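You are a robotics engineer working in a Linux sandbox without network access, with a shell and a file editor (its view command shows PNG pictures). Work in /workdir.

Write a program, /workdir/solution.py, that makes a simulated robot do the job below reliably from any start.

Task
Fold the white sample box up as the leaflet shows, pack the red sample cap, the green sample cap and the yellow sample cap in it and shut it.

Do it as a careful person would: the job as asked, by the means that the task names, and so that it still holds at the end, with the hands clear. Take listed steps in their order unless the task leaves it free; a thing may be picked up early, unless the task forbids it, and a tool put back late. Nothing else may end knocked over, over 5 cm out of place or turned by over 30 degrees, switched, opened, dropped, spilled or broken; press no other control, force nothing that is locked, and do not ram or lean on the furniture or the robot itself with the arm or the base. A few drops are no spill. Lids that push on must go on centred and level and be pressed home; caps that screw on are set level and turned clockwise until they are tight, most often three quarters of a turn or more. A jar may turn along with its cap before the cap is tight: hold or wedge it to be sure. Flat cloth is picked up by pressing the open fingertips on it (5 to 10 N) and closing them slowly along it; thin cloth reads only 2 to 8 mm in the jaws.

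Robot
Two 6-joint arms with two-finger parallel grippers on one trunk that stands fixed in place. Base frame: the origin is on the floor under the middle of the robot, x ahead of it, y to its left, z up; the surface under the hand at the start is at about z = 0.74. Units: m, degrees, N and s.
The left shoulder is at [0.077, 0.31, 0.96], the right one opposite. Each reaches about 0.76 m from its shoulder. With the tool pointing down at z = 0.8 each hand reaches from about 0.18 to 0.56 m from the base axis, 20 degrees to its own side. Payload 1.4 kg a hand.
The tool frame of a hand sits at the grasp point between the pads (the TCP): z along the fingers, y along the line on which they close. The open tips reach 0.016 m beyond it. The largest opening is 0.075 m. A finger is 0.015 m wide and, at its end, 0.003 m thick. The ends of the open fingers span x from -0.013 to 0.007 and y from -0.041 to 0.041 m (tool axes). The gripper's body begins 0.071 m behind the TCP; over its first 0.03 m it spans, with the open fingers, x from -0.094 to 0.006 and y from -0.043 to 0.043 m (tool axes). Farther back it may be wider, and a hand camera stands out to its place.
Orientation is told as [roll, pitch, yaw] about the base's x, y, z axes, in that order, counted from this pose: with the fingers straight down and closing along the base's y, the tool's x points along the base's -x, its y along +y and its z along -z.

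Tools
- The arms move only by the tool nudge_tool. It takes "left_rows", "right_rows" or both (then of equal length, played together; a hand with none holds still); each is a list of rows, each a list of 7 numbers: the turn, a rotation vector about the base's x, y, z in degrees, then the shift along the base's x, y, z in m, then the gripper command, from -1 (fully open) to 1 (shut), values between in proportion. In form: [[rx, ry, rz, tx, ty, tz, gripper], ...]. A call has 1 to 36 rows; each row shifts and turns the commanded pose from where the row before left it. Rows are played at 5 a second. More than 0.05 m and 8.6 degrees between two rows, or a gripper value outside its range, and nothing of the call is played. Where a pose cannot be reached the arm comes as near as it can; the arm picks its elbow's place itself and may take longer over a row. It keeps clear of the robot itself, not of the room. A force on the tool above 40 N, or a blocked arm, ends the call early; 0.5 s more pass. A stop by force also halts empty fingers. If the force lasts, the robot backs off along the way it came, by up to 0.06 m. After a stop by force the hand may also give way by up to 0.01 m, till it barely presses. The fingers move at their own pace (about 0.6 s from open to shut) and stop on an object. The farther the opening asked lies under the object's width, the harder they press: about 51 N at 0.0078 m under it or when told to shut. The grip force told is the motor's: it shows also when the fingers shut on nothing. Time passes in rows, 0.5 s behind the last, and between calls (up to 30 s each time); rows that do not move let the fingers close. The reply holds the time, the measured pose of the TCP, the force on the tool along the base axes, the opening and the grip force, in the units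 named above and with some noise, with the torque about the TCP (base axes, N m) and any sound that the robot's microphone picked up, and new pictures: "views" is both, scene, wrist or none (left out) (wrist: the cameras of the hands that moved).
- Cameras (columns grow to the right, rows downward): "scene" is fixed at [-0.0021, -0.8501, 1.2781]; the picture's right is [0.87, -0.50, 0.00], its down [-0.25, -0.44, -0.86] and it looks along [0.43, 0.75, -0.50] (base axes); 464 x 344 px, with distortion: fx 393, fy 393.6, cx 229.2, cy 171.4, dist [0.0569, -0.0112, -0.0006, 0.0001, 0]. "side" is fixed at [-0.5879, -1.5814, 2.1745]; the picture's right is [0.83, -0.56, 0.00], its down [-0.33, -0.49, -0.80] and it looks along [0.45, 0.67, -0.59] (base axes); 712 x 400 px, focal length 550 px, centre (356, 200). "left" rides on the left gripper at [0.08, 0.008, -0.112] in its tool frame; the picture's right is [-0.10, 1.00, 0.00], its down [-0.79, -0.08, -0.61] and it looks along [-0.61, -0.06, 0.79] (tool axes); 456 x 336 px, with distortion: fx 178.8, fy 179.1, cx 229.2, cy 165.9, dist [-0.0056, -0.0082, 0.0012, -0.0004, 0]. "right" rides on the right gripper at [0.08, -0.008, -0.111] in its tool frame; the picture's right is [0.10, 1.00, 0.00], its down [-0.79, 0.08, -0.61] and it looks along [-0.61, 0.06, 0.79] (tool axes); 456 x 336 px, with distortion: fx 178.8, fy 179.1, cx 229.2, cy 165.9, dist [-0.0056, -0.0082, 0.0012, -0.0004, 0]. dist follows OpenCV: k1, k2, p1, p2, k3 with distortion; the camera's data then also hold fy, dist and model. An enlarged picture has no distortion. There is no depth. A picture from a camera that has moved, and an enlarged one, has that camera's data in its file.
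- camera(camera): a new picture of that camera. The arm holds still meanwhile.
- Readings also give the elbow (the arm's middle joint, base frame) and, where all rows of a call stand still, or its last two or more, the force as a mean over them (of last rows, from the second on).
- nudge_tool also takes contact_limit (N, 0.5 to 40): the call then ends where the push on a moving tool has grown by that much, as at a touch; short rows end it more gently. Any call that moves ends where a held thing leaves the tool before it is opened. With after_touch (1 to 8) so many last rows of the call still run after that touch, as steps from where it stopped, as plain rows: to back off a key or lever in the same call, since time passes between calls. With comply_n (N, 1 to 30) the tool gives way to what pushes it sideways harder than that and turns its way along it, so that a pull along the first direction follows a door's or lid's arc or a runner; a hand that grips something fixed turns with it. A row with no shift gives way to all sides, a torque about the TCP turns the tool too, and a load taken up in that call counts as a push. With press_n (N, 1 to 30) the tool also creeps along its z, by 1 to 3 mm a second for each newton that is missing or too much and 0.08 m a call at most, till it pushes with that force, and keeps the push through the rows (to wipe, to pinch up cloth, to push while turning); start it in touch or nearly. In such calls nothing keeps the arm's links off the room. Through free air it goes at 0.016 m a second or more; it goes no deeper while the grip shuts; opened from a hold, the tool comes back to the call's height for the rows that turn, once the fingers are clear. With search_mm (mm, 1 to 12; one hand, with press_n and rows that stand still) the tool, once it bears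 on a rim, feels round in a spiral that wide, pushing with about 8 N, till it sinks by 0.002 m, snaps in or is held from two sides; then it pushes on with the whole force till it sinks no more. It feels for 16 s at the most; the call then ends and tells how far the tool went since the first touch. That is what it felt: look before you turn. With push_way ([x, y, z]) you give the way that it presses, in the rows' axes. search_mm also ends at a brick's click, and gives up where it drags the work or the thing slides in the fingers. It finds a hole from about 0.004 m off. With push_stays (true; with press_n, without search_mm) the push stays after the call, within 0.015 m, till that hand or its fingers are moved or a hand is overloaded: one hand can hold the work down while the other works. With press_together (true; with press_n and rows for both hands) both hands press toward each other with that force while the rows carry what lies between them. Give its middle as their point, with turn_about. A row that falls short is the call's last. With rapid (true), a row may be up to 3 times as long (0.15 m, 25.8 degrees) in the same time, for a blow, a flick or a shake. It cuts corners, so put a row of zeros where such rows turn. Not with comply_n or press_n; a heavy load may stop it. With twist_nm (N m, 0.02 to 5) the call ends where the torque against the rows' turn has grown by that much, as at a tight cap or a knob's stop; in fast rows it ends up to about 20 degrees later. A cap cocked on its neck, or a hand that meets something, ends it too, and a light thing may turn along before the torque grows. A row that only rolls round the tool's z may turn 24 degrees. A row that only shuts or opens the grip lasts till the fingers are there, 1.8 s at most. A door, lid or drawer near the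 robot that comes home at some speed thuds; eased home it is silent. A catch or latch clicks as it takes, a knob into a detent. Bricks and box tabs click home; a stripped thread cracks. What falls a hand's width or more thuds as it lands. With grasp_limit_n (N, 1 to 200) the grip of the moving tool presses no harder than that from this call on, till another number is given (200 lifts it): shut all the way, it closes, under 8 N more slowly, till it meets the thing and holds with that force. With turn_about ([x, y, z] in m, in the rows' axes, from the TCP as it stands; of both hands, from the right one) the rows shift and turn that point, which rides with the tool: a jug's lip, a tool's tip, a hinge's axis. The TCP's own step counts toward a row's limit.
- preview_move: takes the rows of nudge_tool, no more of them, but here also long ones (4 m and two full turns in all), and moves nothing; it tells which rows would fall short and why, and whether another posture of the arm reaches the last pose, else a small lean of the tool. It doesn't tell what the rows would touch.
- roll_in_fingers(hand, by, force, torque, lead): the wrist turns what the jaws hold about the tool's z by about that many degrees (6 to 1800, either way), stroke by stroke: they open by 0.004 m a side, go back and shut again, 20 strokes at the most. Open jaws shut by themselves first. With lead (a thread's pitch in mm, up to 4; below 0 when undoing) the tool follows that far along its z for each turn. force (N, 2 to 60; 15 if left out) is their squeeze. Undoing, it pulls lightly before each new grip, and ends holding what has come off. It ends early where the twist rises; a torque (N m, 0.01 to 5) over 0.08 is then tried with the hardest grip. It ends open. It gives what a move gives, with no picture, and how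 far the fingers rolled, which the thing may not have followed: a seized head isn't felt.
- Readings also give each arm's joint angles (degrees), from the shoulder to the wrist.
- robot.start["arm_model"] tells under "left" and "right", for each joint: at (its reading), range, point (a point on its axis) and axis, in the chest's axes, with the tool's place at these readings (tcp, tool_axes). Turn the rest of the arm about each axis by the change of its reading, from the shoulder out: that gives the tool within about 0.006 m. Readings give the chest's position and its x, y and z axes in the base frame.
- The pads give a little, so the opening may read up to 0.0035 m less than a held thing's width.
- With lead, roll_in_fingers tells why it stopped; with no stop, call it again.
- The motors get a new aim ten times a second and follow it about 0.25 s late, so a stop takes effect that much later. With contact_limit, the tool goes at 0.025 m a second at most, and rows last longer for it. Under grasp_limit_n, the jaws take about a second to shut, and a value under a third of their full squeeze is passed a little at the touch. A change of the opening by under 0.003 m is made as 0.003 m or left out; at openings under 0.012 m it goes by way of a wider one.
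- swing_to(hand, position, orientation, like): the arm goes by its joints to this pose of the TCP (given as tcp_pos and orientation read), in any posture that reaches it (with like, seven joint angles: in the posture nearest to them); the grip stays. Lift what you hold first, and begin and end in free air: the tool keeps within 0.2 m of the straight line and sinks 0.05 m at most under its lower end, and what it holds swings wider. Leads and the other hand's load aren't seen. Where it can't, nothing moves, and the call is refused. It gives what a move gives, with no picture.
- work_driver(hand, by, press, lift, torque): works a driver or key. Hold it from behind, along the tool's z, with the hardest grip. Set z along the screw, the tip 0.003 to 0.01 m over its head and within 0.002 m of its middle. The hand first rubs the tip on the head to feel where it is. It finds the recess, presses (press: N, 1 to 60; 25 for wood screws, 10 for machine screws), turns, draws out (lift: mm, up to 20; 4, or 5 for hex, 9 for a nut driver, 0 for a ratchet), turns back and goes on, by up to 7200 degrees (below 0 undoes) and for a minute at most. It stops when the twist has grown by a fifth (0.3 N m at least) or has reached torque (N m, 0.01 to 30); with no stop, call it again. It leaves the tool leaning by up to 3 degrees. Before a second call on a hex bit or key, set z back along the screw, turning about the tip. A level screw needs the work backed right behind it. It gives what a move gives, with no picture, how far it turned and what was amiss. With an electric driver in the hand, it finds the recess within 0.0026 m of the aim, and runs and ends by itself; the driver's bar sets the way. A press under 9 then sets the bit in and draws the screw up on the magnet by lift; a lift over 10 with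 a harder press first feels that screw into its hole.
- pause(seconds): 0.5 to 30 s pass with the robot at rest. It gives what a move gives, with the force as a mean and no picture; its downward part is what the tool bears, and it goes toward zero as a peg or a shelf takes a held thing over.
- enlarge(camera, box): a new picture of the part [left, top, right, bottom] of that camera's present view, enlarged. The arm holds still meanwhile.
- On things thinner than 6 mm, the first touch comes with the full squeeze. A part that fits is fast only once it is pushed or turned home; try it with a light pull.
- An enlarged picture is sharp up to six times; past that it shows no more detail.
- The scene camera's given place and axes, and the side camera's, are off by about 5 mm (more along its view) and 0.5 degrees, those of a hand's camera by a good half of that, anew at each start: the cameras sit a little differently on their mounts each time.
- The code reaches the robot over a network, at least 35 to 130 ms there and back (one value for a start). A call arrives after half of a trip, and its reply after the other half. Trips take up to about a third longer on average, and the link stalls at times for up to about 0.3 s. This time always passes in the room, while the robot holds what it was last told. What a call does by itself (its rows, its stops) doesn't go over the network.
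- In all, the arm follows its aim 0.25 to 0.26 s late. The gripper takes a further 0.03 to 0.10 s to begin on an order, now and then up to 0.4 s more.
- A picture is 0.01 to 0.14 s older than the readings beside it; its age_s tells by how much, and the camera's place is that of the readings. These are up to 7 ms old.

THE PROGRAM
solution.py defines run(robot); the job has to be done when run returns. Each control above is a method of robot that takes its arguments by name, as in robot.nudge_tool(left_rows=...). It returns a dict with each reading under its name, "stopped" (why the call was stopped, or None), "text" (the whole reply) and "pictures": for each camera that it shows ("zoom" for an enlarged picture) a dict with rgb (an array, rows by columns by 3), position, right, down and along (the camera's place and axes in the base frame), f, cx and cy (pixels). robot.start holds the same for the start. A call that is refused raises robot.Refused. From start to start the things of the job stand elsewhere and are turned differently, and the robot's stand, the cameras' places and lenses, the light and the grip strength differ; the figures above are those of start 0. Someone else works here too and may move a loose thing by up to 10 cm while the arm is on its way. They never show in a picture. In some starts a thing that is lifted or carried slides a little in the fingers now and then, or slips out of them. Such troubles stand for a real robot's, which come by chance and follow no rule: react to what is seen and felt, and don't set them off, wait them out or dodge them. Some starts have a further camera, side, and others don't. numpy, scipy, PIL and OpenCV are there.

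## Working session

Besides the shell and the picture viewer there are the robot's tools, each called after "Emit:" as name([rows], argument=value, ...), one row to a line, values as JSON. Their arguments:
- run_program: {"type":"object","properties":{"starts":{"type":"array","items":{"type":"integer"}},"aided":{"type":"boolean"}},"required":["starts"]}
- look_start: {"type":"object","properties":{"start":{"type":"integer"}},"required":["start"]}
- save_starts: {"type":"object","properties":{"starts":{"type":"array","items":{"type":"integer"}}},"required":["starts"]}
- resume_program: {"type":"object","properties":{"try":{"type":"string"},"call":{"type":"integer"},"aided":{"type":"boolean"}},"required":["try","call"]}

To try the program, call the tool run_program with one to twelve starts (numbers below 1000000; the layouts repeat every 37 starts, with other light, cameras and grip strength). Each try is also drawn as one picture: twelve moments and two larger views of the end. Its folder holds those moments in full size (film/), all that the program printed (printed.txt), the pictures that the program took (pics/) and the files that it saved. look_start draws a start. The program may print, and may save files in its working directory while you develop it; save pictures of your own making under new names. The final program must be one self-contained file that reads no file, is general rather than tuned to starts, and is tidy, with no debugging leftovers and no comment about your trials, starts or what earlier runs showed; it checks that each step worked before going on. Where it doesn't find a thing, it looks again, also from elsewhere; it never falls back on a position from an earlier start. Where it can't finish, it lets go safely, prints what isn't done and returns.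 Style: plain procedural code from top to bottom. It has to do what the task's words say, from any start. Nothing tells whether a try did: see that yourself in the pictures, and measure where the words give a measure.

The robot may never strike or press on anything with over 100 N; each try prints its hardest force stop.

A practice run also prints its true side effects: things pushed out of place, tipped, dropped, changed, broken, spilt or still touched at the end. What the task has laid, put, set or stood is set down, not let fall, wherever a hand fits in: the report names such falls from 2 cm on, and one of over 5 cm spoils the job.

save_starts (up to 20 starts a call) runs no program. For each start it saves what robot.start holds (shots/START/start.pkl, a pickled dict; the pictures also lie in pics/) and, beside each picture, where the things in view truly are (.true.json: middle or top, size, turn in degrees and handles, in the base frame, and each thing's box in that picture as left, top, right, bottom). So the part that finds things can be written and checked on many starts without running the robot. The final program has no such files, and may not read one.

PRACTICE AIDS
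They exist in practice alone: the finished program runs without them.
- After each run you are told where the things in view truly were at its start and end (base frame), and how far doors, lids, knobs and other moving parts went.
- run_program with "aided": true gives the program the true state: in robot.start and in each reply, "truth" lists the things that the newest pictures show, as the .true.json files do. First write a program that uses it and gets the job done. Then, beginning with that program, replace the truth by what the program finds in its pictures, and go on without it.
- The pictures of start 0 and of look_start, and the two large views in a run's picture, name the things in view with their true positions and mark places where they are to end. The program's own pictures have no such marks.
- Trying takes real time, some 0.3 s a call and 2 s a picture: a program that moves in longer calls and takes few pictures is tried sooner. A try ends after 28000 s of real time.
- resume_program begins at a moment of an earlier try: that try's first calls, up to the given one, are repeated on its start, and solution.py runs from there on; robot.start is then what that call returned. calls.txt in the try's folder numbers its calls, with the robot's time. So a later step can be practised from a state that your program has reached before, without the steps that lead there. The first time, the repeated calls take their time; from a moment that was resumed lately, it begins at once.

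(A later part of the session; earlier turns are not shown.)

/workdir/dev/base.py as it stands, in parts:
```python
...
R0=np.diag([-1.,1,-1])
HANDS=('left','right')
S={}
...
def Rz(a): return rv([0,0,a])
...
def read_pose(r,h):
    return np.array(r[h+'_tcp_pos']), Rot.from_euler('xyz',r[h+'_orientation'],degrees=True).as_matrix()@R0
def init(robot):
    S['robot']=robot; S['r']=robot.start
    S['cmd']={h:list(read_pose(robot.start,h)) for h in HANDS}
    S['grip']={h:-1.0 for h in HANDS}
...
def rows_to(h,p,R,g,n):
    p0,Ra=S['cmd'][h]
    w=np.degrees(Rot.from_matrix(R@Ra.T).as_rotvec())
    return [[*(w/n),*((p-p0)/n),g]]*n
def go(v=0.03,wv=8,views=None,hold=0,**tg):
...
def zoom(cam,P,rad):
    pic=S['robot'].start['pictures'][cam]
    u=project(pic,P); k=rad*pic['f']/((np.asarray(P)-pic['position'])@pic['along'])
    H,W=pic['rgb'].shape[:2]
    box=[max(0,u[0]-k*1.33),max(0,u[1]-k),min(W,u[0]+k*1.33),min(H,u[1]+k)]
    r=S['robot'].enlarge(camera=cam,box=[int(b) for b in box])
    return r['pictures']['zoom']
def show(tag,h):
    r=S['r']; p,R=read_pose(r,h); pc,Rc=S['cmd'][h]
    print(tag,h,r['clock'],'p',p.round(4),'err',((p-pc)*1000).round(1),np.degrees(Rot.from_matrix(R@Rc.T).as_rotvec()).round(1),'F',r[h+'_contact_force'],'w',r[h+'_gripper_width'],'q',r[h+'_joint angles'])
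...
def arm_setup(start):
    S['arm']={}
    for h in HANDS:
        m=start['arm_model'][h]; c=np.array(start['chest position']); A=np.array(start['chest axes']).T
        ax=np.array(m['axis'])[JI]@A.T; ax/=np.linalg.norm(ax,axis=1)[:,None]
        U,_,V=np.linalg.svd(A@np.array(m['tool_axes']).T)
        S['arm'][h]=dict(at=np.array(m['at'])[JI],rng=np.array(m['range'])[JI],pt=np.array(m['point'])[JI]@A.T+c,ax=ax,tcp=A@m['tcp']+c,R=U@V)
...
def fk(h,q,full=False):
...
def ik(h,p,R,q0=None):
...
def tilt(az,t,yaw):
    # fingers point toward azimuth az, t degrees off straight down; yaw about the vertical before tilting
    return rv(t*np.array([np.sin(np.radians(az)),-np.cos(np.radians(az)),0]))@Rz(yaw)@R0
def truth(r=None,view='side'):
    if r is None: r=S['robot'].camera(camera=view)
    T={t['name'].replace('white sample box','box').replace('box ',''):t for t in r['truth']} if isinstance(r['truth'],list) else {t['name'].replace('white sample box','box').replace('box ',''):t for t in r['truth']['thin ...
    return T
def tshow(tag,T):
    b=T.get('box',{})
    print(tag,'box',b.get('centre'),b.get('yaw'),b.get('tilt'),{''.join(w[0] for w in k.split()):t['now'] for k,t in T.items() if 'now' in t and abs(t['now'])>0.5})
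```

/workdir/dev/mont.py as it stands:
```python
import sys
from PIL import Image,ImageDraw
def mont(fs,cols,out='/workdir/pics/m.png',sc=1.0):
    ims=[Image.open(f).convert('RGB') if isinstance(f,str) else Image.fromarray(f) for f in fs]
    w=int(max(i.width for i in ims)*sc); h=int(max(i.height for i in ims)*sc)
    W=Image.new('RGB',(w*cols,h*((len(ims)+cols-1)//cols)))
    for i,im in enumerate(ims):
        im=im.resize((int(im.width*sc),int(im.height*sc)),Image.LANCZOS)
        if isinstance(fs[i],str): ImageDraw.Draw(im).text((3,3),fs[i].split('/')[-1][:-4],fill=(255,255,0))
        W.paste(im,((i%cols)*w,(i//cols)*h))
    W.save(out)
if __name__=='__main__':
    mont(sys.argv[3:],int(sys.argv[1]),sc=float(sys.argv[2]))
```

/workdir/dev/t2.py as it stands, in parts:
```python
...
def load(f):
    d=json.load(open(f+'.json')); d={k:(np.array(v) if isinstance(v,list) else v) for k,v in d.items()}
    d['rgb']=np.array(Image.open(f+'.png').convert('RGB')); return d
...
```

```bash
cd /workdir; cat > dev/e2.py <<'E'
TIP=np.array([0,0,0.016])
def run(robot):
    init(robot); arm_setup(robot.start)
    c=np.array([0.409,-0.18,0.74]); B=Rz(172)
    W=lambda x,y,z: c+B@np.array([x,y,z])/1000
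    RL=tilt(-60,35,-60); RR=tilt(-8,20,82)
    L=lambda x,y,z,R=RL:(W(x,y,z)-R@TIP,R,1)
    Rr=lambda x,y,z,R=RR:(W(x,y,z)-R@TIP,R,1)
    def sh(tag):
        r=S['r']; p,R=read_pose(r,'right'); pc,Rc=S['cmd']['right']
        print(tag,'tip',((p+R@TIP-c)@B*1000).round(1),'cmd',((pc+Rc@TIP-c)@B*1000).round(1),'F',(np.array(r['right_contact_force'])@B).round(1))
    go(right=Rr(155,30,120))
    go(left=L(-10,-50,100),right=Rr(155,30,30))
    go(left=L(-10,-50,20)); show('l','left')
    go(v=0.008,left=L(-10,-50,-18),right=Rr(155,30,-6),hold=2); show('l','left'); sh('down')
    zoom('scene',W(120,30,20),0.06)
    p,R=read_pose(S['r'],'right'); z0=((p+R@TIP-c)@B*1000)[2]
    for x in (150,145,140,136,132):
        go(v=0.003,right=Rr(x,30,z0-2)); sh('slide')
    zoom('scene',W(120,30,20),0.06); robot.camera(camera='right'); r=robot.camera(camera='left'); tshow('pushed',truth(r))
    p,R=read_pose(S['r'],'right'); x0=((p+R@TIP-c)@B*1000)[0]
    rad=52-6
    for a in (5,10,15,20,30,45,60):
        go(v=0.003,right=Rr(x0-52+rad*np.cos(np.radians(a)),30,z0+rad*np.sin(np.radians(a)))); sh('arc%d'%a)
        if a in (10,20,45,60):
            r=robot.enlarge(camera='scene',box=[170,150,270,250]); tshow('arc',truth(r))
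    go(v=0.005,right=Rr(150,30,50)); tshow('rel',truth(view='scene'))
    for a in (75,90,110,130,150):
        go(v=0.01,right=Rr(150,30,15))
        for b in np.arange(30,a+1,10.0):
            go(v=0.01,right=Rr(86.4+35*np.cos(np.radians(b))+5*np.sin(np.radians(b)),30,z0+1.5+35*np.sin(np.radians(b))-5*np.cos(np.radians(b))))
        sh('fold%d'%a)
        r=robot.enlarge(camera='scene',box=[170,150,270,250]); tshow('held',truth(r))
        go(v=0.01,right=Rr(100,30,70)) if a>95 else None
        go(v=0.01,right=Rr(150,30,70)); tshow('rel',truth(view='scene'))
    robot.pause(seconds=30);  tshow('30s',truth(view='scene'))
E
cat dev/base.py dev/e2.py > solution.py
```

```text
(no output)
```

Emit:
run_program(starts=[2], aided=true)

```text
start 2: the program ran to its end; ended at 124 s after 96 calls; force stops 0; side effects: sample carton is still touched; picture: runs/007_start2/film.png
truly, at the start (base frame, m): white sample box middle [0.409, -0.18, 0.741], turned 172.0 degrees; red sample cap middle [0.278, 0.177, 0.753], turned 145.0 degrees; white sample box inside top [0.409, -0.182, 0.743], turned 172.0 degrees; green sample cap middle [0.496, 0.147, 0.753], turned 28.0 degrees; yellow sample cap middle [0.381, 0.129, 0.753], turned 1.0 degrees; white sample box right side middle [0.298, -0.164, 0.741], turned to 0.0 degrees (shut 90.0, open 0.0); white sample box right front ear middle [0.315, -0.048, 0.741], turned to -0.0 degrees (shut 90.0, open 0.0); white sample box front wall middle [0.426, -0.064, 0.741], turned to -0.0 degrees (shut 90.0, open 0.0); white sample box right back ear middle [0.282, -0.28, 0.741], turned to 0.0 degrees (shut 90.0, open 0.0); purple paste jar middle [0.235, 0.345, 0.759], turned -90.0 degrees; white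 sample box inner wall middle [0.434, -0.007, 0.741], turned to 0.0 degrees (shut 90.0, open 0.0); white sample box wall top middle [0.43, -0.035, 0.741], turned to -0.0 degrees (shut 90.0, open 0.0); white sample box back wall middle [0.393, -0.296, 0.741], turned to -0.0 degrees (shut 90.0, open 0.0); white sample box left side middle [0.52, -0.196, 0.741], turned to 0.0 degrees (shut 90.0, open 0.0); teal box middle [0.42, 0.43, 0.767], turned -90.0 degrees; white sample box left front ear middle [0.537, -0.08, 0.741], turned to -0.0 degrees (shut 90.0, open 0.0)
truly, at the end (base frame, m): white sample box middle [0.416, -0.19, 0.741], turned 171.0 degrees; red sample cap middle [0.278, 0.177, 0.753], turned 145.0 degrees; white sample box inside top [0.416, -0.191, 0.743], turned 171.0 degrees; green sample cap middle [0.496, 0.147, 0.753], turned 28.0 degrees; yellow sample cap middle [0.381, 0.129, 0.753], turned 1.0 degrees; white sample box front wall middle [0.435, -0.074, 0.741], turned to 0.0 degrees (shut 90.0, open 0.0); white sample box wall top middle [0.44, -0.045, 0.741], turned to -0.0 degrees (shut 90.0, open 0.0); white sample box inner wall middle [0.444, -0.017, 0.741], turned to 0.0 degrees (shut 90.0, open 0.0); white sample box left front ear middle [0.546, -0.091, 0.742], turned to -0.0 degrees (shut 90.0, open 0.0); white sample box left side middle [0.527, -0.207, 0.742], turned to 0.0 degrees (shut 90.0, open 0.0); white sample box right front ear middle [0.324, -0.056, 0.742], turned to -0.0 degrees (shut 90.0, open 0.0); white sample box right side middle [0.306, -0.172, 0.742], turned to 0.0 degrees (shut 90.0, open 0.0); white sample box right back ear middle [0.287, -0.287, 0.742], turned to 0.0 degrees (shut 90.0, open 0.0); white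 sample box back wall middle [0.398, -0.305, 0.741], turned to -0.0 degrees (shut 90.0, open 0.0); white sample box left back ear middle [0.508, -0.323, 0.742], turned to 0.0 degrees (shut 90.0, open 0.0); white sample box right lid wing middle [0.279, -0.403, 0.742], turned to 0.0 degrees (shut 90.0, open 0.0)
truly, parts that move: white sample box right side turns from 90 (shut) to 0 (open) degrees: 0 at the start, 0 to 0 on the way, 0 at the end; white sample box right front ear turns from 90 (shut) to 0 (open) degrees: -0 at the start, -0 to -0 on the way, -0 at the end; white sample box front wall turns from 90 (shut) to 0 (open) degrees: -0 at the start, -0 to -0 on the way, 0 at the end; white sample box right back ear turns from 90 (shut) to 0 (open) degrees: 0 at the start, 0 to 0 on the way, 0 at the end; white sample box inner wall turns from 90 (shut) to 0 (open) degrees: 0 at the start, 0 to 0 on the way, 0 at the end; white sample box wall top turns from 90 (shut) to 0 (open) degrees: -0 at the start, -0 to -0 on the way, -0 at the end; white sample box back wall turns from 90 (shut) to 0 (open) degrees: -0 at the start, -0 to -0 on the way, -0 at the end; white sample box left side turns from 90 (shut) to 0 (open) degrees: 0 at the start, 0 to 0 on the way, 0 at the end
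l left 7.1 p [ 0.4252 -0.1233  0.7751] err [3.9 0.6 2. ] [-0.1 -0.2  0.3] F [-1.4, 1.1, 0.1] w 0.0 q [48.0, 54.3, 0.0, 77.0, 14.0, 83.5, -9.6]
l left 9.1 p [ 0.4314 -0.1341  0.7617] err [ 10.1 -10.2  26.6] [-2.4 -2.1  0.2] F [-0.4, 1.3, 5.6] w 0.0 q [48.3, 56.7, 0.0, 77.1, 8.5, 83.4, -9.6]
down tip [155.   27.9   2.6] cmd [155.  30.  -6.] F [ 8.   0.1 19. ]
slide tip [154.8  27.9   2.8] cmd [150.   30.    0.6] F [ 5.5 -1.9  9.1]
slide tip [154.4  28.4   2.6] cmd [145.   30.    0.6] F [ 8.8 -2.5 16.4]
slide tip [154.2  28.6   2.5] cmd [140.   30.    0.6] F [10.5 -2.8 18.3]
slide tip [154.2  28.4   2.4] cmd [136.   30.    0.6] F [12.2 -3.5 20.7]
slide tip [154.1  28.6   2.3] cmd [132.   30.    0.6] F [11.9 -3.2 21.8]
pushed box [0.416, -0.188, 0.741] 171.0 0 {}
arc5 tip [150.3  30.5   5. ] cmd [148.   30.    6.6] F [0.2 0.7 0.2]
arc10 tip [148.6  28.3   8.2] cmd [147.4  30.   10.6] F [-0.7  0.6 -1.8]
arc box [0.416, -0.189, 0.741] 171.0 0 {}
arc15 tip [148.4  29.1  11.9] cmd [146.6  30.   14.5] F [ 0.5 -0.3 -1.5]
arc20 tip [147.7  29.1  16.1] cmd [145.4  30.   18.4] F [-0.2 -0.3 -0.5]
arc box [0.416, -0.189, 0.741] 171.0 0 {}
arc30 tip [144.4  29.7  22.3] cmd [142.   30.   25.6] F [ 0.  -0.2 -1.6]
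arc45 tip [136.3  30.1  34. ] cmd [134.7  30.   35.2] F [ 0.6  0.8 -1.1]
arc box [0.416, -0.189, 0.741] 171.0 0 {}
arc60 tip [125.7  30.1  41.8] cmd [125.1  30.   42.5] F [ 0.1  0.4 -0.9]
arc box [0.416, -0.189, 0.741] 171.0 0 {}
rel box [0.416, -0.189, 0.741] 171.0 0 {}
fold75 tip [104.3  30.6  33.8] cmd [103.1  30.   35.3] F [-0.1 -0.2 -0.5]
held box [0.416, -0.189, 0.741] 171.0 0 {}
rel box [0.416, -0.189, 0.741] 171.0 0 {}
fold90 tip [92.7 29.5 37.9] cmd [91.4 30.  39.1] F [ 0.7 -0.3  0.6]
held box [0.416, -0.189, 0.741] 171.0 0 {}
rel box [0.416, -0.189, 0.741] 171.0 0 {}
fold110 tip [92.2 29.1 37.8] cmd [79.1 30.  38.7] F [0.4 0.2 0.4]
held box [0.416, -0.189, 0.741] 171.0 0 {}
rel box [0.416, -0.189, 0.741] 171.0 0 {}
fold130 tip [92.3 30.9 37.4] cmd [67.7 30.  34.2] F [ 0.7 -0.1  0.3]
held box [0.416, -0.189, 0.741] 171.0 0 {}
rel box [0.416, -0.189, 0.741] 171.0 0 {}
fold150 tip [94.7 29.7 39.8] cmd [58.6 30.  26. ] F [-0.2  0.2  0.1]
held box [0.416, -0.189, 0.741] 171.0 0 {}
rel box [0.416, -0.189, 0.741] 171.0 0 {}
30s box [0.416, -0.19, 0.741] 171.0 0 {}
```

```bash
cd /workdir; cd runs/007_start2/pics; ls *.png | tr '\n' ' '; python3 ../../../dev/mont.py 3 1 $(ls *zoom.png | sed -n '1p;2p;9p') $(ls *_right.png | tail -1) $(ls *_left.png | tail -1) $(ls *_scene.png | tail -1)
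```

```text
000_left.png 000_right.png 000_scene.png 000_side.png 006_zoom.png 013_zoom.png 014_right.png 015_left.png 019_zoom.png 022_zoom.png 026_zoom.png 028_zoom.png 030_scene.png 038_zoom.png 040_scene.png 050_zoom.png 053_scene.png 066_zoom.png 069_scene.png 084_zoom.png 088_scene.png 105_zoom.png 109_scene.png 112_scene.png 
```

View /workdir/pics/m.png

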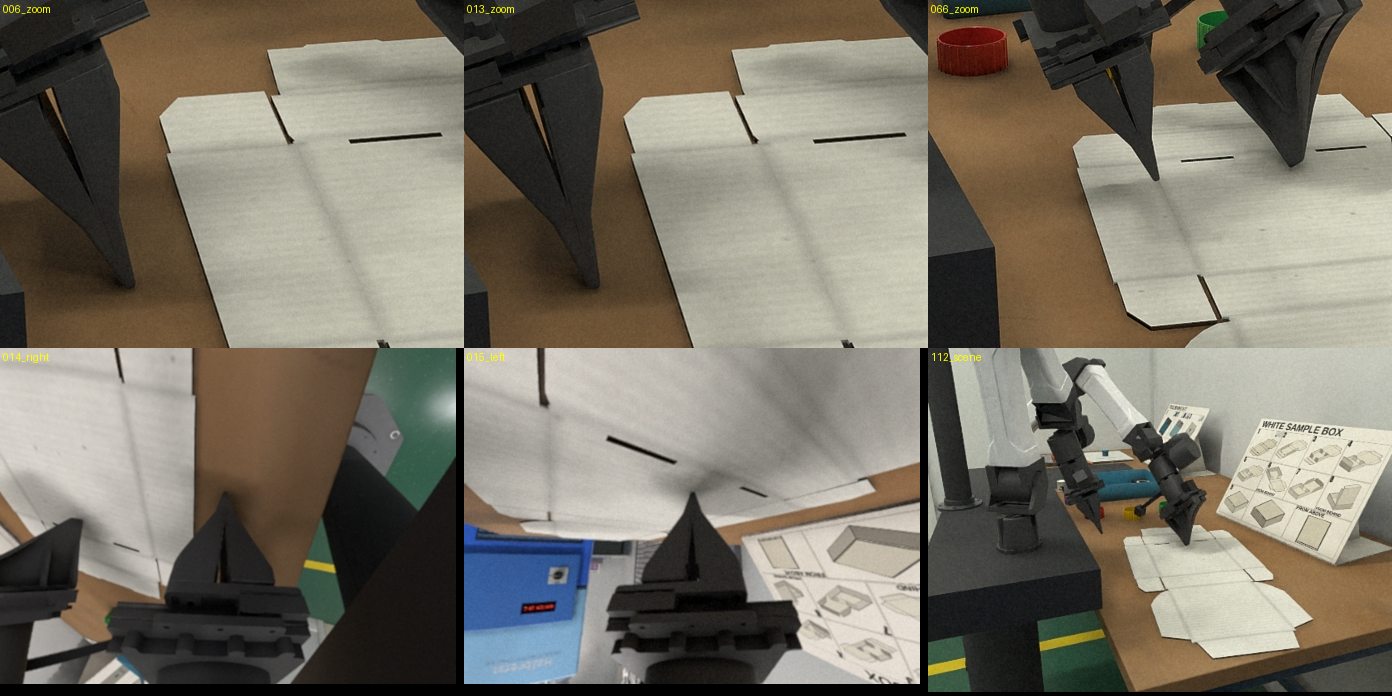

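```bash
cd /workdir; cat > dev/t3.py <<'E'
import sys; sys.path.insert(0,'/workdir/dev')
from base import *
np.set_printoptions(precision=2,suppress=True)
st=pickle.load(open('shots/2/start.pkl','rb')); arm_setup(st)
TIP=np.array([0,0,0.016])
c=np.array([0.409,-0.18,0.74]); B=Rz(172)
W=lambda x,y,z: c+B@np.array([x,y,z])/1000
RL=tilt(-60,35,-60); RR=tilt(-8,20,82)
qc=ik('left',W(-10,-50,-18)-RL@TIP,RL)[0]; q=np.array([48.3, 56.7, 77.1, 8.5, 83.4, -9.6])
J=fk('left',q,True)[4]; tau=J[:3].T@[-0.4,1.3,5.6]
print(q-qc,tau,tau/np.radians(q-qc))
for K in ([80,80,80,10,10,10],[80,80,80,40,10,10],[80,80,80,20,10,10]):
  for h,q in (('right',[12.3,50.4,84.2,45.2,89.6,12.3]),('right',ik('right',W(155,30,0)-RR@TIP,RR)[0]),('left',[48.3, 56.7, 77.1, 8.5, 83.4, -9.6])):
    p,R,pts,axs,J=fk(h,q,True); Jt=np.cross(axs,p+R@TIP-pts).T
    C=Jt@np.diag(1/np.array(K))@Jt.T*1000
    print(K,h,np.diag(C), np.linalg.solve(C,[0,0,10]), np.linalg.solve(C,B@[22,-1.4,1.7]))
E
python3 dev/t3.py
```

```text
[-0.04 -2.26 -1.05  0.05  0.05 -0.03] [-0.31 -2.84 -1.43 -0.36  0.03 -0.02] [ 415.04   72.21   78.19 -426.97   41.38   31.89]
[80, 80, 80, 10, 10, 10] right [8.88 5.64 2.35] [-0.34 -0.24  4.39] [-2.63  1.04  1.38]
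[80, 80, 80, 10, 10, 10] right [5.56 7.4  1.2 ] [-8.49  2.75 21.12] [-14.57   5.68  23.15]
[80, 80, 80, 10, 10, 10] left [7.86 7.25 6.89] [-2.04  2.64  4.25] [-5.79  4.58  6.3 ]
[80, 80, 80, 40, 10, 10] right [4.17 5.42 2.22] [-2.34 -0.75  6.28] [-7.3  -0.15  5.8 ]
[80, 80, 80, 40, 10, 10] right [3.75 4.75 1.19] [-13.48   1.57  28.2 ] [-22.65   3.77  34.61]
[80, 80, 80, 40, 10, 10] left [6.12 5.05 5.77] [-3.63  4.61  5.48] [-11.61  11.81  10.81]
[80, 80, 80, 20, 10, 10] right [5.74 5.49 2.27] [-1.12 -0.43  5.12] [-4.44  0.58  3.1 ]
[80, 80, 80, 20, 10, 10] right [4.35 5.64 1.19] [-10.7    2.23  24.25] [-18.14   4.84  28.21]
[80, 80, 80, 20, 10, 10] left [6.7  5.79 6.14] [-2.71  3.47  4.77] [-8.23  7.62  8.2 ]
```

```bash
cd /workdir; cat >> dev/base.py <<'E'
TIP=np.array([0,0,0.016])
KP=np.array([80,80,80,40,15,15.])
LOG=[]
def note(tag):
    LOG.append(dict(tag=tag,cmd={h:[a.copy() for a in S['cmd'][h]] for h in HANDS},r={k:v for k,v in S['r'].items() if k not in('pictures','text','arm_model')}))
    pickle.dump(LOG,open('log.pkl','wb'))
def loaded(h,p,R,F,at=TIP):
    # command that leaves the tool at (p,R) while it pushes on the world with F at tool point `at`
    q,e=ik(h,p,R); p1,R1,pts,axs,J=fk(h,q,True)
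    tau=np.cross(axs,p1+R1@at-pts)@np.asarray(F,float)
    p2,R2=fk(h,q+np.degrees(tau/KP))
    return p+p2-p1,R2@R1.T@R
def delta(p0,Ra,p,R,g):
    return [float(x) for x in (*np.degrees(Rot.from_matrix(R@Ra.T).as_rotvec()),*(p-p0),g)]
E
cat > dev/e3.py <<'E'
def run(robot):
    init(robot); arm_setup(robot.start)
    for name,RL,RR,gl,gr in [('par',R0,R0,1,1),('par open',R0,R0,-1,-1),('lean',tilt(-90,25,0),tilt(90,25,0),1,1),('yaw',tilt(0,0,60),tilt(0,0,-60),1,1),('nose',tilt(0,0,-90),tilt(0,0,90),1,1)]:
        pl=np.array([0.38,0.0,0.85]); pr=np.array([0.38,-0.3,0.85])
        r=robot.preview_move(left_rows=[delta(*S['cmd']['left'],pl,RL,gl),[0,0,0,0,0,0,gl]],right_rows=[delta(*S['cmd']['right'],pr,RR,gr),[0,0,0,0,0.3,0,gr]])
        print(name,r['text'],[k for k in r])
    st={}
    def loc():
        T=truth(view='side'); b=T['box']; st['c']=np.array([*b['centre'][:2],0.74]); st['B']=Rz(b['yaw']); tshow('loc',T); return T
    loc()
    W=lambda x,y,z: st['c']+st['B']@np.array([x,y,z])/1000
    def tp(h,x,y,z,R,F=(0,0,0),g=1,at=TIP):
        return (*loaded(h,W(x,y,z)-R@at,R,st['B']@np.array(F,float),at),g)
    def tipnow(h,at=TIP):
        p,R=read_pose(S['r'],h); return (p+R@at-st['c'])@st['B']*1000
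    def sh(tag,h='right'):
        r=S['r']; pc,Rc=S['cmd'][h]; note(tag)
        print(tag,'tip',tipnow(h).round(1),'cmd',((pc+Rc@TIP-st['c'])@st['B']*1000).round(1),'F',(np.array(r.get(h+'_mean force',r[h+'_contact_force']))@st['B']).round(1))
    RL=tilt(-50,25,-30)
    go(right=tp('right',155,60,120,R0))
    go(left=tp('left',10,-70,100,RL)); go(left=tp('left',10,-70,15,RL))
    for F in [(0,0,-2),(0,0,-5),(0,0,-10),(0,0,-15),(0,0,-10)]:
        go(v=0.008,left=tp('left',10,-70,3,RL,F),hold=3); sh('L%s'%(F,),'left')
    loc()
    for name,RR in [('yface0',tilt(-8,0,82)),('edge0',tilt(-8,0,-8)),('yface12',tilt(-8,12,82))][::2]:
        go(right=tp('right',150,60,70,RR)); go(right=tp('right',150,60,12,RR))
        go(v=0.004,right=tp('right',150,60,0,RR,(0,0,-4)),hold=3); sh(name)
        z0=tipnow('right')[2]
        for x in (146,142,138,134,130):
            go(v=0.003,right=tp('right',x,60,z0,RR,(0,0,-1)),hold=2); sh('slide')
        zoom('scene',W(125,60,15),0.04)
        x0=tipnow('right')[0]
        for a in (3,6,10,20,35,50):
            u=np.array([np.cos(np.radians(a)),0,np.sin(np.radians(a))])
            go(v=0.003,right=tp('right',x0-52+52*u[0],60,z0+52*u[2],RR,-2*u),hold=2); sh('arc%d'%a)
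            if a in (10,50): zoom('scene',W(125,60,15),0.04); tshow('arc',truth())
        go(v=0.01,right=tp('right',160,60,60,RR)); loc()
E
cat dev/base.py dev/e3.py > solution.py
```

```text
(no output)
```

Emit:
run_program(starts=[18], aided=true)

```text
start 18: the program ran to its end; ended at 64 s after 57 calls; force stops 0; side effects: sample carton is still touched; picture: runs/008_start18/film.png
truly, at the start (base frame, m): white sample box middle [0.415, -0.091, 0.741], turned 166.0 degrees; red sample cap middle [0.341, 0.253, 0.753], turned 147.0 degrees; white sample box inside top [0.415, -0.093, 0.743], turned 166.0 degrees; green sample cap middle [0.492, 0.227, 0.753], turned 130.0 degrees; yellow sample cap middle [0.651, 0.242, 0.753], turned -137.0 degrees; white sample box right side middle [0.306, -0.065, 0.741], turned to -0.0 degrees (shut 90.0, open 0.0); white sample box right back ear middle [0.279, -0.178, 0.741], turned to 0.0 degrees (shut 90.0, open 0.0); white sample box right front ear middle [0.334, 0.049, 0.741], turned to -0.0 degrees (shut 90.0, open 0.0); white sample box back wall middle [0.388, -0.205, 0.741], turned to -0.0 degrees (shut 90.0, open 0.0); white sample box front wall middle [0.442, 0.023, 0.741], turned to -0.0 degrees (shut 90.0, open 0.0); purple paste jar middle [0.335, 0.395, 0.759], turned -90.0 degrees; white sample box inner wall middle [0.456, 0.079, 0.741], turned to -0.0 degrees (shut 90.0, open 0.0); white sample box wall top middle [0.449, 0.051, 0.741], turned to -0.0 degrees (shut 90.0, open 0.0); white sample box right lid wing middle [0.261, -0.293, 0.741], turned to 0.0 degrees (shut 90.0, open 0.0); white sample box left side middle [0.524, -0.117, 0.741], turned to 0.0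 degrees (shut 90.0, open 0.0); white sample box lid middle [0.361, -0.314, 0.741], turned to 0.0 degrees (shut 90.0, open 0.0)
truly, at the end (base frame, m): white sample box middle [0.418, -0.092, 0.741], turned 167.0 degrees; red sample cap middle [0.341, 0.253, 0.753], turned 147.0 degrees; white sample box inside top [0.417, -0.094, 0.743], turned 167.0 degrees; green sample cap middle [0.492, 0.227, 0.753], turned 130.0 degrees; yellow sample cap middle [0.651, 0.242, 0.753], turned -137.0 degrees; white sample box front wall middle [0.443, 0.022, 0.742], turned to 0.0 degrees (shut 90.0, open 0.0); white sample box wall top middle [0.449, 0.05, 0.742], turned to -0.0 degrees (shut 90.0, open 0.0); white sample box right back ear middle [0.283, -0.182, 0.742], turned to 0.0 degrees (shut 90.0, open 0.0); white sample box inner wall middle [0.455, 0.078, 0.742], turned to -0.0 degrees (shut 90.0, open 0.0); white sample box right front ear middle [0.334, 0.047, 0.742], turned to 0.0 degrees (shut 90.0, open 0.0); white sample box right side middle [0.308, -0.068, 0.742], turned to 1.3 degrees (shut 90.0, open 0.0); white sample box left front ear middle [0.552, -0.002, 0.742], turned to 0.0 degrees (shut 90.0, open 0.0); white sample box left side middle [0.527, -0.117, 0.742], turned to 0.0 degrees (shut 90.0, open 0.0); white sample box back wall middle [0.392, -0.207, 0.741], turned to -0.0 degrees (shut 90.0, open 0.0); white sample box right lid wing middle [0.268, -0.297, 0.742], turned to 0.0 degrees (shut 90.0, open 0.0); white sample box left back ear middle [0.502, -0.23, 0.742], turned to 0.0 degrees (shut 90.0, open 0.0)
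truly, parts that move: white sample box right side turns from 90 (shut) to 0 (open) degrees: -0 at the start, -0 to 2.7 on the way, 1.3 at the end; white sample box right back ear turns from 90 (shut) to 0 (open) degrees: 0 at the start, 0 to 0 on the way, 0 at the end; white sample box right front ear turns from 90 (shut) to 0 (open) degrees: -0 at the start, -0 to -0 on the way, 0 at the end; white sample box back wall turns from 90 (shut) to 0 (open) degrees: -0 at the start, -0 to -0 on the way, -0 at the end; white sample box front wall turns from 90 (shut) to 0 (open) degrees: -0 at the start, -0 to -0 on the way, 0 at the end; white sample box inner wall turns from 90 (shut) to 0 (open) degrees: -0 at the start, -0 to -0 on the way, -0 at the end; white sample box wall top turns from 90 (shut) to 0 (open) degrees: -0 at the start, -0 to -0 on the way, -0 at the end; white sample box right lid wing turns from 90 (shut) to 0 (open) degrees: 0 at the start, 0 to 0 on the way, 0 at the end
1, 0.741] 166.0 0 {}
L(0, 0, -2) tip [ 12.6 -72.    5.3] cmd [ 15.3 -73.   -4.4] F [ 1.3 -0.6  3.5]
L(0, 0, -5) tip [ 13.1 -71.9   4.6] cmd [ 23.5 -77.7 -15.3] F [ 1.4 -1.   8.1]
L(0, 0, -10) tip [ 13.7 -72.2   3.6] cmd [ 37.6 -85.7 -32.6] F [ 2.6 -1.6 13.4]
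L(0, 0, -15) tip [ 14.3 -71.9   2.9] cmd [ 52.4 -94.  -49. ] F [ 3.5 -2.5 19.4]
L(0, 0, -10) tip [ 14.  -71.5   3.6] cmd [ 37.6 -85.7 -32.6] F [ 2.7 -1.8 12.7]
loc box [0.415, -0.091, 0.741] 166.0 0 {}
yface0 tip [152.   62.1  -2.1] cmd [153.1  63.6  -4.1] F [-0.2 -0.1  0.2]
slide tip [147.2  60.   -2.3] cmd [146.8  60.9  -3.1] F [ 0.3  0.4 -0.2]
slide tip [143.9  60.4  -2. ] cmd [142.8  60.9  -3.2] F [0.2 0.3 0.2]
slide tip [142.4  60.7  -2.1] cmd [138.8  60.9  -3.2] F [1.4 0.3 0.7]
slide tip [141.6  61.1  -2.3] cmd [134.9  60.9  -3.2] F [ 1.7 -0.2  0.8]
slide tip [139.9  62.3  -2.5] cmd [130.9  60.9  -3.2] F [1.7 0.5 0.5]
arc3 tip [139.5  62.   -0.9] cmd [132.7  58.8   2.2] F [ 0.6  0.2 -0.4]
arc6 tip [139.2  61.9   2.2] cmd [132.7  59.    4.8] F [ 0.2 -0.2 -0.8]
arc10 tip [136.6  61.    6.5] cmd [132.4  59.1   8.3] F [ 0.5 -0.1 -0.2]
arc box [0.416, -0.092, 0.741] 167.0 0 {'rs': 1.4}
arc20 tip [133.9  59.9  14.8] cmd [130.6  59.6  16.6] F [ 0.7  0.1 -0.2]
arc35 tip [128.5  61.   26.6] cmd [125.7  60.2  27.8] F [ 0.3  0.1 -0.5]
arc50 tip [120.5  62.8  35.9] cmd [118.1  60.7  37. ] F [ 0.2  0.  -0.5]
arc box [0.416, -0.092, 0.741] 167.0 0 {'rs': 1.4}
loc box [0.416, -0.092, 0.741] 167.0 0 {'rs': 1.4}
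yface12 tip [154.4  62.8  -2.5] cmd [154.4  63.9  -4.5] F [-0.1  0.3  0.7]
slide tip [148.7  61.6  -3.1] cmd [147.1  61.   -3.7] F [0.3 0.  0.2]
slide tip [145.1  61.4  -2.4] cmd [143.1  61.   -3.7] F [ 0.3  0.1 -0.1]
slide tip [142.1  61.   -3.1] cmd [139.2  61.   -3.7] F [ 0.7 -0.4  0. ]
slide tip [141.8  61.3  -3.5] cmd [135.2  61.   -3.7] F [1.7 0.  0.8]
slide tip [139.9  62.6  -3.2] cmd [131.2  61.   -3.7] F [1.4 0.5 0.3]
arc3 tip [140.5  61.8  -1.1] cmd [133.5  59.    2.5] F [ 0.2 -0.3 -1.1]
arc6 tip [140.2  62.    2.1] cmd [133.5  59.2   5.1] F [ 0.4  0.  -1. ]
arc10 tip [140.1  62.2   5.3] cmd [133.2  59.3   8.5] F [ 0.5  0.1 -0.5]
arc box [0.418, -0.092, 0.741] 168.0 0 {'rs': 1.3}
arc20 tip [135.9  59.6  15.7] cmd [131.6  59.8  16.7] F [-0.1 -0.2 -0.5]
arc35 tip [131.2  60.6  26.1] cmd [126.6  60.4  27.8] F [ 0.2  0.1 -0.4]
arc50 tip [120.9  61.8  35.4] cmd [119.1  61.   36.8] F [ 0.3 -0.2 -0.2]
arc box [0.418, -0.092, 0.741] 167.0 0 {'rs': 1.3}
loc box [0.418, -0.092, 0.741] 167.0 0 {'rs': 1.3}
```

```bash
cd /workdir; head -8 runs/008_start18/printed.txt; cd runs/008_start18/pics;  python3 ../../../dev/mont.py 3 1 $(ls *zoom.png)
```

```text
par right hand would fall short: row 2 (row 2: the arm would meet the other arm; short by 0.14 m and 0.0 degrees; another posture of the arm reaches the last pose) ['stopped', 'text', 'right hand would fall short', 'truth', 'pictures']
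par open right hand would fall short: row 2 (row 2: the arm would meet the other arm; short by 0.14 m and 0.0 degrees; another posture of the arm reaches the last pose) ['stopped', 'text', 'right hand would fall short', 'truth', 'pictures']
lean right hand would fall short: row 2 (row 2: the arm would meet the other arm; short by 0.005 m and 0.0 degrees; another posture of the arm reaches the last pose) ['stopped', 'text', 'right hand would fall short', 'truth', 'pictures']
yaw right hand would fall short: row 2 (row 2: the arm would meet the other arm; short by 0.07 m and 0.0 degrees; another posture of the arm reaches the last pose) ['stopped', 'text', 'right hand would fall short', 'truth', 'pictures']
nose right hand would fall short: row 2 (row 2: the arm would meet the other arm; short by 0.225 m and 0.0 degrees; another posture of the arm reaches the last pose) ['stopped', 'text', 'right hand would fall short', 'truth', 'pictures']
loc box [0.415, -0.091, 0.741] 166.0 0 {}
L(0, 0, -2) tip [ 12.6 -72.    5.3] cmd [ 15.3 -73.   -4.4] F [ 1.3 -0.6  3.5]
L(0, 0, -5) tip [ 13.1 -71.9   4.6] cmd [ 23.5 -77.7 -15.3] F [ 1.4 -1.   8.1]
```

View /workdir/pics/m.png

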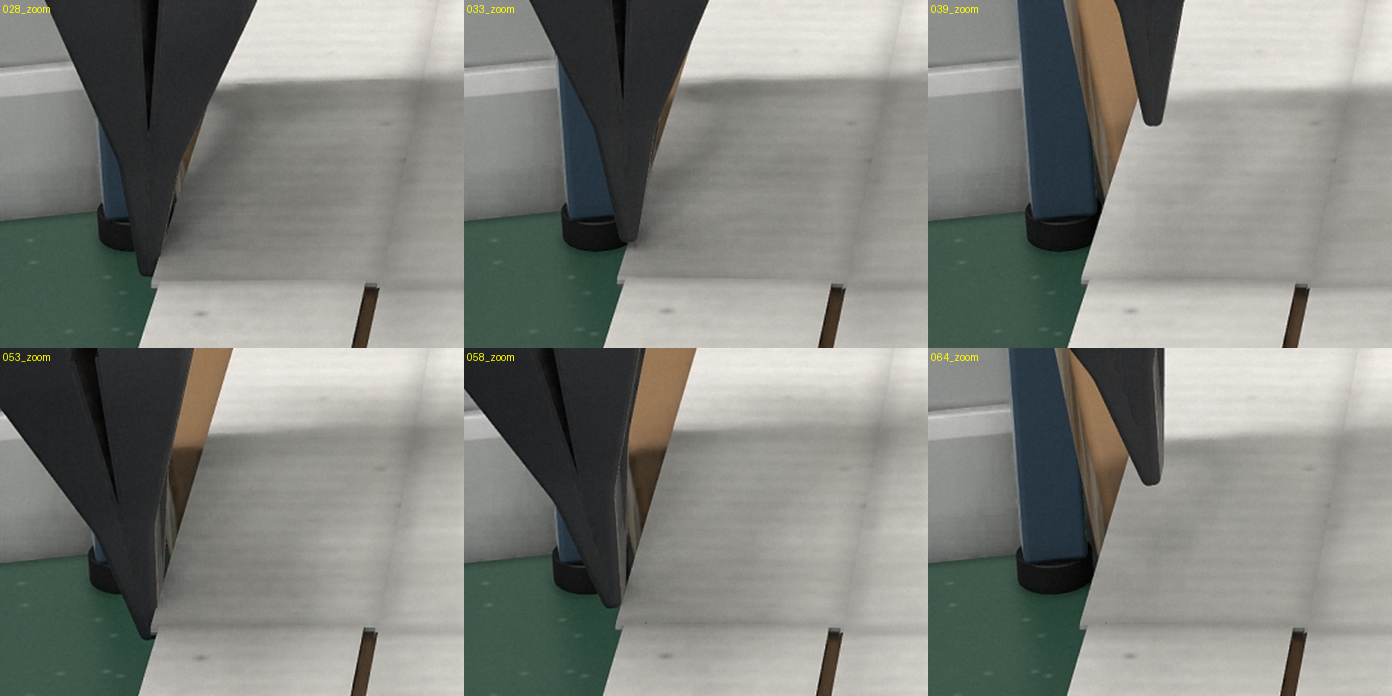

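```bash
cd /workdir; sed -i 's/^KP=.*/KP=np.array([90,90,90,50,20,20.])/' dev/base.py; cat >> dev/base.py <<'E'
st={}
def loc(view='side',tag='loc'):
    T=truth(view=view); b=T['box']; st['c']=np.array([*b['centre'][:2],0.74]); st['B']=Rz(b['yaw']); tshow(tag,T); return T
def W(x,y,z): return st['c']+st['B']@np.array([x,y,z])/1000
def tp(h,x,y,z,R,F=(0,0,0),g=1,at=TIP):
    return (*loaded(h,W(x,y,z)-R@at,R,st['B']@np.array(F,float),at),g)
def tipnow(h,at=TIP):
    p,R=read_pose(S['r'],h); return (p+R@at-st['c'])@st['B']*1000
def sh(tag,h='right'):
    r=S['r']; pc,Rc=S['cmd'][h]; note(tag)
    print(tag,'tip',tipnow(h).round(1),'cmd',((pc+Rc@TIP-st['c'])@st['B']*1000).round(1),'F',(np.array(r.get(h+'_mean force',r[h+'_contact_force']))@st['B']).round(1))
def path(h,poses,v=0.01,wv=8,hold=0,views=None):
    rows=[]
    for p,R,g in poses:
        p0,Ra=S['cmd'][h]
        n=max(1,int(np.ceil(np.linalg.norm(np.array(p)-p0)/v)),int(np.ceil(np.degrees(Rot.from_matrix(R@Ra.T).magnitude())/wv)))
        rows+=rows_to(h,np.array(p,float),R,g,n); S['cmd'][h]=[np.array(p,float),R]; S['grip'][h]=g
    rows+=[[0,0,0,0,0,0,g]]*hold
    for i in range(0,len(rows),36):
        kw={h+'_rows':[[float(x) for x in r] for r in rows[i:i+36]]}
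        if views and i+36>=len(rows): kw['views']=views
        r=S['robot'].nudge_tool(**kw); S['r']=r
        if r['stopped']: print('STOP',r['stopped'])
    return r
def cs(a): return np.cos(np.radians(a)),np.sin(np.radians(a))
E
cat > dev/e4.py <<'E'
def run(robot):
    init(robot); arm_setup(robot.start); loc()
    RL=tilt(-70,28,-70); RR=tilt(25,28,76)
    go(right=tp('right',165,60,120,RR))
    go(left=tp('left',-15,-45,100,RL,g=-1)); go(left=tp('left',-15,-45,15,RL,g=-1))
    go(v=0.008,left=tp('left',-15,-45,4,RL,(0,0,-9),g=-1),hold=3); sh('L','left')
    path('right',[tp('right',165,60,-10,RR),tp('right',130,60,-10,RR)],hold=2); sh('under')
    zoom('scene',W(125,60,15),0.05)
    def on(b,r=42):
        c,s=cs(b); return tp('right',86.4+r*c+4*s,60,1.5+r*s-4*c,RR)
    for b in (0,10,20,30,45):
        path('right',[on(b)],v=0.005,hold=4); sh('b%d'%b); tshow('held',truth())
    path('right',[tp('right',150,60,5,RR)],hold=2); tshow('rel',truth())
    for a in (70,90,110,130,150,170):
        path('right',[tp('right',150,60,6,RR)]+[on(b) for b in np.arange(10,a+1,10.)],hold=4)
        sh('fold%d'%a)
        tshow('held',truth(robot.enlarge(camera='scene',box=[110,140,210,240])))
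        path('right',[on(b,48) for b in np.arange(a,19,-20.)]+[tp('right',155,60,15,RR)],v=0.02,hold=2); tshow('rel',truth())
    robot.pause(seconds=30);  tshow('30s',truth(view='scene'))
E
cat dev/base.py dev/e4.py > solution.py
```

```text
(no output)
```

Emit:
run_program(starts=[18], aided=true)

```text
start 18: the program ran to its end; ended at 99 s after 45 calls; force stops 0; side effects: sample carton is still touched; picture: runs/009_start18/film.png
truly, at the start (base frame, m): white sample box middle [0.415, -0.091, 0.741], turned 166.0 degrees; red sample cap middle [0.341, 0.253, 0.753], turned 147.0 degrees; white sample box inside top [0.415, -0.093, 0.743], turned 166.0 degrees; green sample cap middle [0.492, 0.227, 0.753], turned 130.0 degrees; yellow sample cap middle [0.651, 0.242, 0.753], turned -137.0 degrees; white sample box right side middle [0.306, -0.065, 0.741], turned to -0.0 degrees (shut 90.0, open 0.0); white sample box right back ear middle [0.279, -0.178, 0.741], turned to 0.0 degrees (shut 90.0, open 0.0); white sample box right front ear middle [0.334, 0.049, 0.741], turned to -0.0 degrees (shut 90.0, open 0.0); white sample box back wall middle [0.388, -0.205, 0.741], turned to -0.0 degrees (shut 90.0, open 0.0); white sample box front wall middle [0.442, 0.023, 0.741], turned to -0.0 degrees (shut 90.0, open 0.0); purple paste jar middle [0.335, 0.395, 0.759], turned -90.0 degrees; white sample box inner wall middle [0.456, 0.079, 0.741], turned to -0.0 degrees (shut 90.0, open 0.0); white sample box wall top middle [0.449, 0.051, 0.741], turned to -0.0 degrees (shut 90.0, open 0.0); white sample box right lid wing middle [0.261, -0.293, 0.741], turned to 0.0 degrees (shut 90.0, open 0.0); white sample box left side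 middle [0.524, -0.117, 0.741], turned to 0.0 degrees (shut 90.0, open 0.0); white sample box lid middle [0.361, -0.314, 0.741], turned to 0.0 degrees (shut 90.0, open 0.0)
truly, at the end (base frame, m): white sample box middle [0.415, -0.092, 0.741], turned 166.0 degrees; red sample cap middle [0.341, 0.253, 0.753], turned 147.0 degrees; white sample box inside top [0.415, -0.093, 0.743], turned 166.0 degrees; green sample cap middle [0.492, 0.227, 0.753], turned 130.0 degrees; yellow sample cap middle [0.651, 0.242, 0.753], turned -137.0 degrees; white sample box front wall middle [0.443, 0.022, 0.741], turned to 0.0 degrees (shut 90.0, open 0.0); white sample box wall top middle [0.45, 0.05, 0.741], turned to -0.0 degrees (shut 90.0, open 0.0); white sample box right back ear middle [0.279, -0.179, 0.741], turned to 0.0 degrees (shut 90.0, open 0.0); white sample box right side middle [0.306, -0.065, 0.741], turned to 0.0 degrees (shut 90.0, open 0.0); white sample box left side middle [0.525, -0.118, 0.741], turned to 0.0 degrees (shut 90.0, open 0.0); white sample box inner wall middle [0.456, 0.078, 0.741], turned to -0.0 degrees (shut 90.0, open 0.0); white sample box left front ear middle [0.552, -0.004, 0.741], turned to 0.0 degrees (shut 90.0, open 0.0); white sample box right front ear middle [0.334, 0.049, 0.741], turned to 0.0 degrees (shut 90.0, open 0.0); white sample box back wall middle [0.388, -0.206, 0.741], turned to 0.0 degrees (shut 90.0, open 0.0); white sample box right lid wing middle [0.262, -0.294, 0.741], turned to -0.0 degrees (shut 90.0, open 0.0); white sample box left back ear middle [0.497, -0.231, 0.741], turned to 0.0 degrees (shut 90.0, open 0.0)
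truly, parts that move: white sample box right side turns from 90 (shut) to 0 (open) degrees: -0 at the start, -0 to -0 on the way, 0 at the end; white sample box right back ear turns from 90 (shut) to 0 (open) degrees: 0 at the start, 0 to 0 on the way, 0 at the end; white sample box right front ear turns from 90 (shut) to 0 (open) degrees: -0 at the start, -0 to -0 on the way, 0 at the end; white sample box back wall turns from 90 (shut) to 0 (open) degrees: -0 at the start, -0 to -0 on the way, 0 at the end; white sample box front wall turns from 90 (shut) to 0 (open) degrees: -0 at the start, -0 to -0 on the way, 0 at the end; white sample box inner wall turns from 90 (shut) to 0 (open) degrees: -0 at the start, -0 to -0 on the way, -0 at the end; white sample box wall top turns from 90 (shut) to 0 (open) degrees: -0 at the start, -0 to -0 on the way, -0 at the end; white sample box right lid wing turns from 90 (shut) to 0 (open) degrees: 0 at the start, 0 to 0 on the way, -0 at the end
loc box [0.415, -0.091, 0.741] 166.0 0 {}
L tip [-10.2 -48.2   5. ] cmd [  7.5 -58.  -28.9] F [ 2.6 -1.4 10.3]
under tip [164.5  60.   26.6] cmd [130.  60. -10.] F [ 0.2 -0.3  0.1]
b0 tip [163.8  61.1  31.8] cmd [128.4  60.   -2.5] F [ 0.   0.1 -0.3]
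held box [0.415, -0.091, 0.741] 166.0 0 {}
b10 tip [163.4  61.6  38.5] cmd [128.5  60.    4.9] F [ 0.1 -0.3 -0.5]
held box [0.415, -0.091, 0.741] 166.0 0 {}
b20 tip [162.7  61.2  46. ] cmd [127.2  60.   12.1] F [-0.2 -0.3 -0.6]
held box [0.415, -0.091, 0.741] 166.0 0 {}
b30 tip [160.   60.6  53.5] cmd [124.8  60.   19. ] F [ 0.1 -0.1 -0.6]
held box [0.415, -0.091, 0.741] 166.0 0 {}
b45 tip [154.1  60.3  61.9] cmd [118.9  60.   28.4] F [-0.1 -0.3 -0.8]
held box [0.415, -0.091, 0.741] 166.0 0 {}
rel box [0.415, -0.091, 0.741] 166.0 0 {}
fold70 tip [125.6  60.   85. ] cmd [104.5  60.   39.6] F [ 0.3  0.3 -0.4]
held box [0.415, -0.091, 0.741] 166.0 0 {}
rel box [0.415, -0.091, 0.741] 166.0 0 {}
fold90 tip [111.2  59.9  91.1] cmd [90.4 60.  43.5] F [ 0.3  0.3 -0. ]
held box [0.415, -0.091, 0.741] 166.0 0 {}
rel box [0.415, -0.091, 0.741] 166.0 0 {}
fold110 tip [97.  60.7 89.1] cmd [75.8 60.  42.3] F [0.4 0.2 0.2]
held box [0.415, -0.091, 0.741] 166.0 0 {}
rel box [0.415, -0.091, 0.741] 166.0 0 {}
fold130 tip [83.7 61.3 83.4] cmd [62.5 60.  36.2] F [0.3 0.2 0. ]
held box [0.415, -0.091, 0.741] 166.0 0 {}
rel box [0.415, -0.091, 0.741] 166.0 0 {}
fold150 tip [72.8 60.6 72.8] cmd [52. 60. 26.] F [ 0.   0.  -0.1]
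held box [0.415, -0.091, 0.741] 166.0 0 {}
rel box [0.415, -0.091, 0.741] 166.0 0 {}
fold170 tip [65.6 61.6 60.1] cmd [45.7 60.  12.7] F [0.3 0.2 0.3]
held box [0.415, -0.091, 0.741] 166.0 0 {}
rel box [0.415, -0.091, 0.741] 166.0 0 {}
30s box [0.415, -0.092, 0.741] 166.0 0 {}
```

```bash
cd /workdir; python3 - <<'E'
import sys; sys.path.insert(0,'/workdir/dev')
from base import *
np.set_printoptions(precision=2,suppress=True)
arm_setup(pickle.load(open('shots/18/start.pkl','rb')))
for l in pickle.load(open('runs/009_start18/log.pkl','rb'))[1::3]:
    print(l['tag'],l['r']['right_joint angles'],ik('right',*l['cmd']['right']),l['r']['right_orientation'],[k for k in l['r'] if 'right' in k and k not in('right_joint angles',)][-2:])
E
cat > dev/e5.py <<'E'
def run(robot):
    init(robot); arm_setup(robot.start)
    rng=np.random.default_rng(0); out=[]
    t0=time.time()
    # single arm: from a far pose toward the robot
    for i in range(160):
        az=rng.uniform(-40,70); t=rng.uniform(0,60); yaw=rng.uniform(-70,130)
        R=tilt(az,t,yaw); y=rng.uniform(-0.4,0.05); z=rng.uniform(0.75,0.88)
        p0=np.array([0.47,y,z]); p1=np.array([0.17,y,z])
        if ik('right',p0,R)[1]>1e-3: continue
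        pl=np.array([0.3,0.5,1.0])
        a=delta(*S['cmd']['right'],p0+[0,0,0.1],R,1)
        r=robot.preview_move(left_rows=[delta(*S['cmd']['left'],pl,R0,1)]+[[0,0,0,0,0,0,1]]*2,right_rows=[a,[0,0,0,0,0,-0.1,1],[0,0,0,*(p1-p0),1]])
        out.append(('one',p0,p1,R,r['text']))
    for i in range(500):
        RL=tilt(rng.uniform(-100,0),rng.uniform(0,45),rng.uniform(-140,60)); RR=tilt(rng.uniform(0,100),rng.uniform(0,45),rng.uniform(-60,140))
        pl=np.array([rng.uniform(0.36,0.5),rng.uniform(-0.05,0.08),rng.uniform(0.76,0.85)])
        p0=np.array([rng.uniform(0.34,0.5),pl[1]-0.3,rng.uniform(0.76,0.85)]); p1=p0+[0,0.35,0]
        if max(ik('left',pl,RL)[1],ik('right',p0,RR)[1],ik('right',p1,RR)[1])>1e-3: continue
        up=np.array([0,0.15,0])
        r=robot.preview_move(left_rows=[delta(*S['cmd']['left'],pl+up,RL,1),[0,0,0,*-up,1],[0,0,0,0,0,0,1]],right_rows=[delta(*S['cmd']['right'],p0,RR,1),[0,0,0,0,0,0,1],[0,0,0,*(p1-p0),1]])
        out.append(('two',p0,p1,RR,pl,RL,r['text']))
    pickle.dump(out,open('prev.pkl','wb')); print(len(out),time.time()-t0)
E
cat dev/base.py dev/e5.py > solution.py
```

```text
under [60.3, 8.6, 0.0, 152.6, -4.8, 105.6, -18.9] (array([ 52.35,  21.01, 151.78, -18.06, 102.46, -26.45]), np.float64(1.9089796326929317e-05)) [-22.3, -17.4, 79.4] ['right hand out of reach, approached as far as the arm can', "right joints allow a turn about the tool's z of"]
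b20 [59.8, 3.5, 0.0, 151.0, 2.2, 105.4, -19.4] (array([ 51.74,  14.68, 150.93, -11.  , 102.2 , -27.01]), np.float64(3.4770895945911336e-06)) [-22.2, -17.0, 79.4] ['right_elbow', "right joints allow a turn about the tool's z of"]
fold70 [51.3, -2.0, 0.0, 144.5, 12.4, 101.8, -27.4] (array([ 46.95,   9.21, 147.24,  -2.68, 100.11, -31.41]), np.float64(6.409379468127215e-08)) [-22.1, -17.0, 79.3] ['right_elbow', "right joints allow a turn about the tool's z of"]
fold130 [42.7, 2.2, 0.0, 141.0, 10.1, 98.2, -35.1] (array([ 39.15,  13.91, 142.39,  -3.57,  96.59, -38.45]), np.float64(1.0257709793426603e-05)) [-22.3, -17.1, 79.2] ['right_elbow', "right joints allow a turn about the tool's z of"]
```

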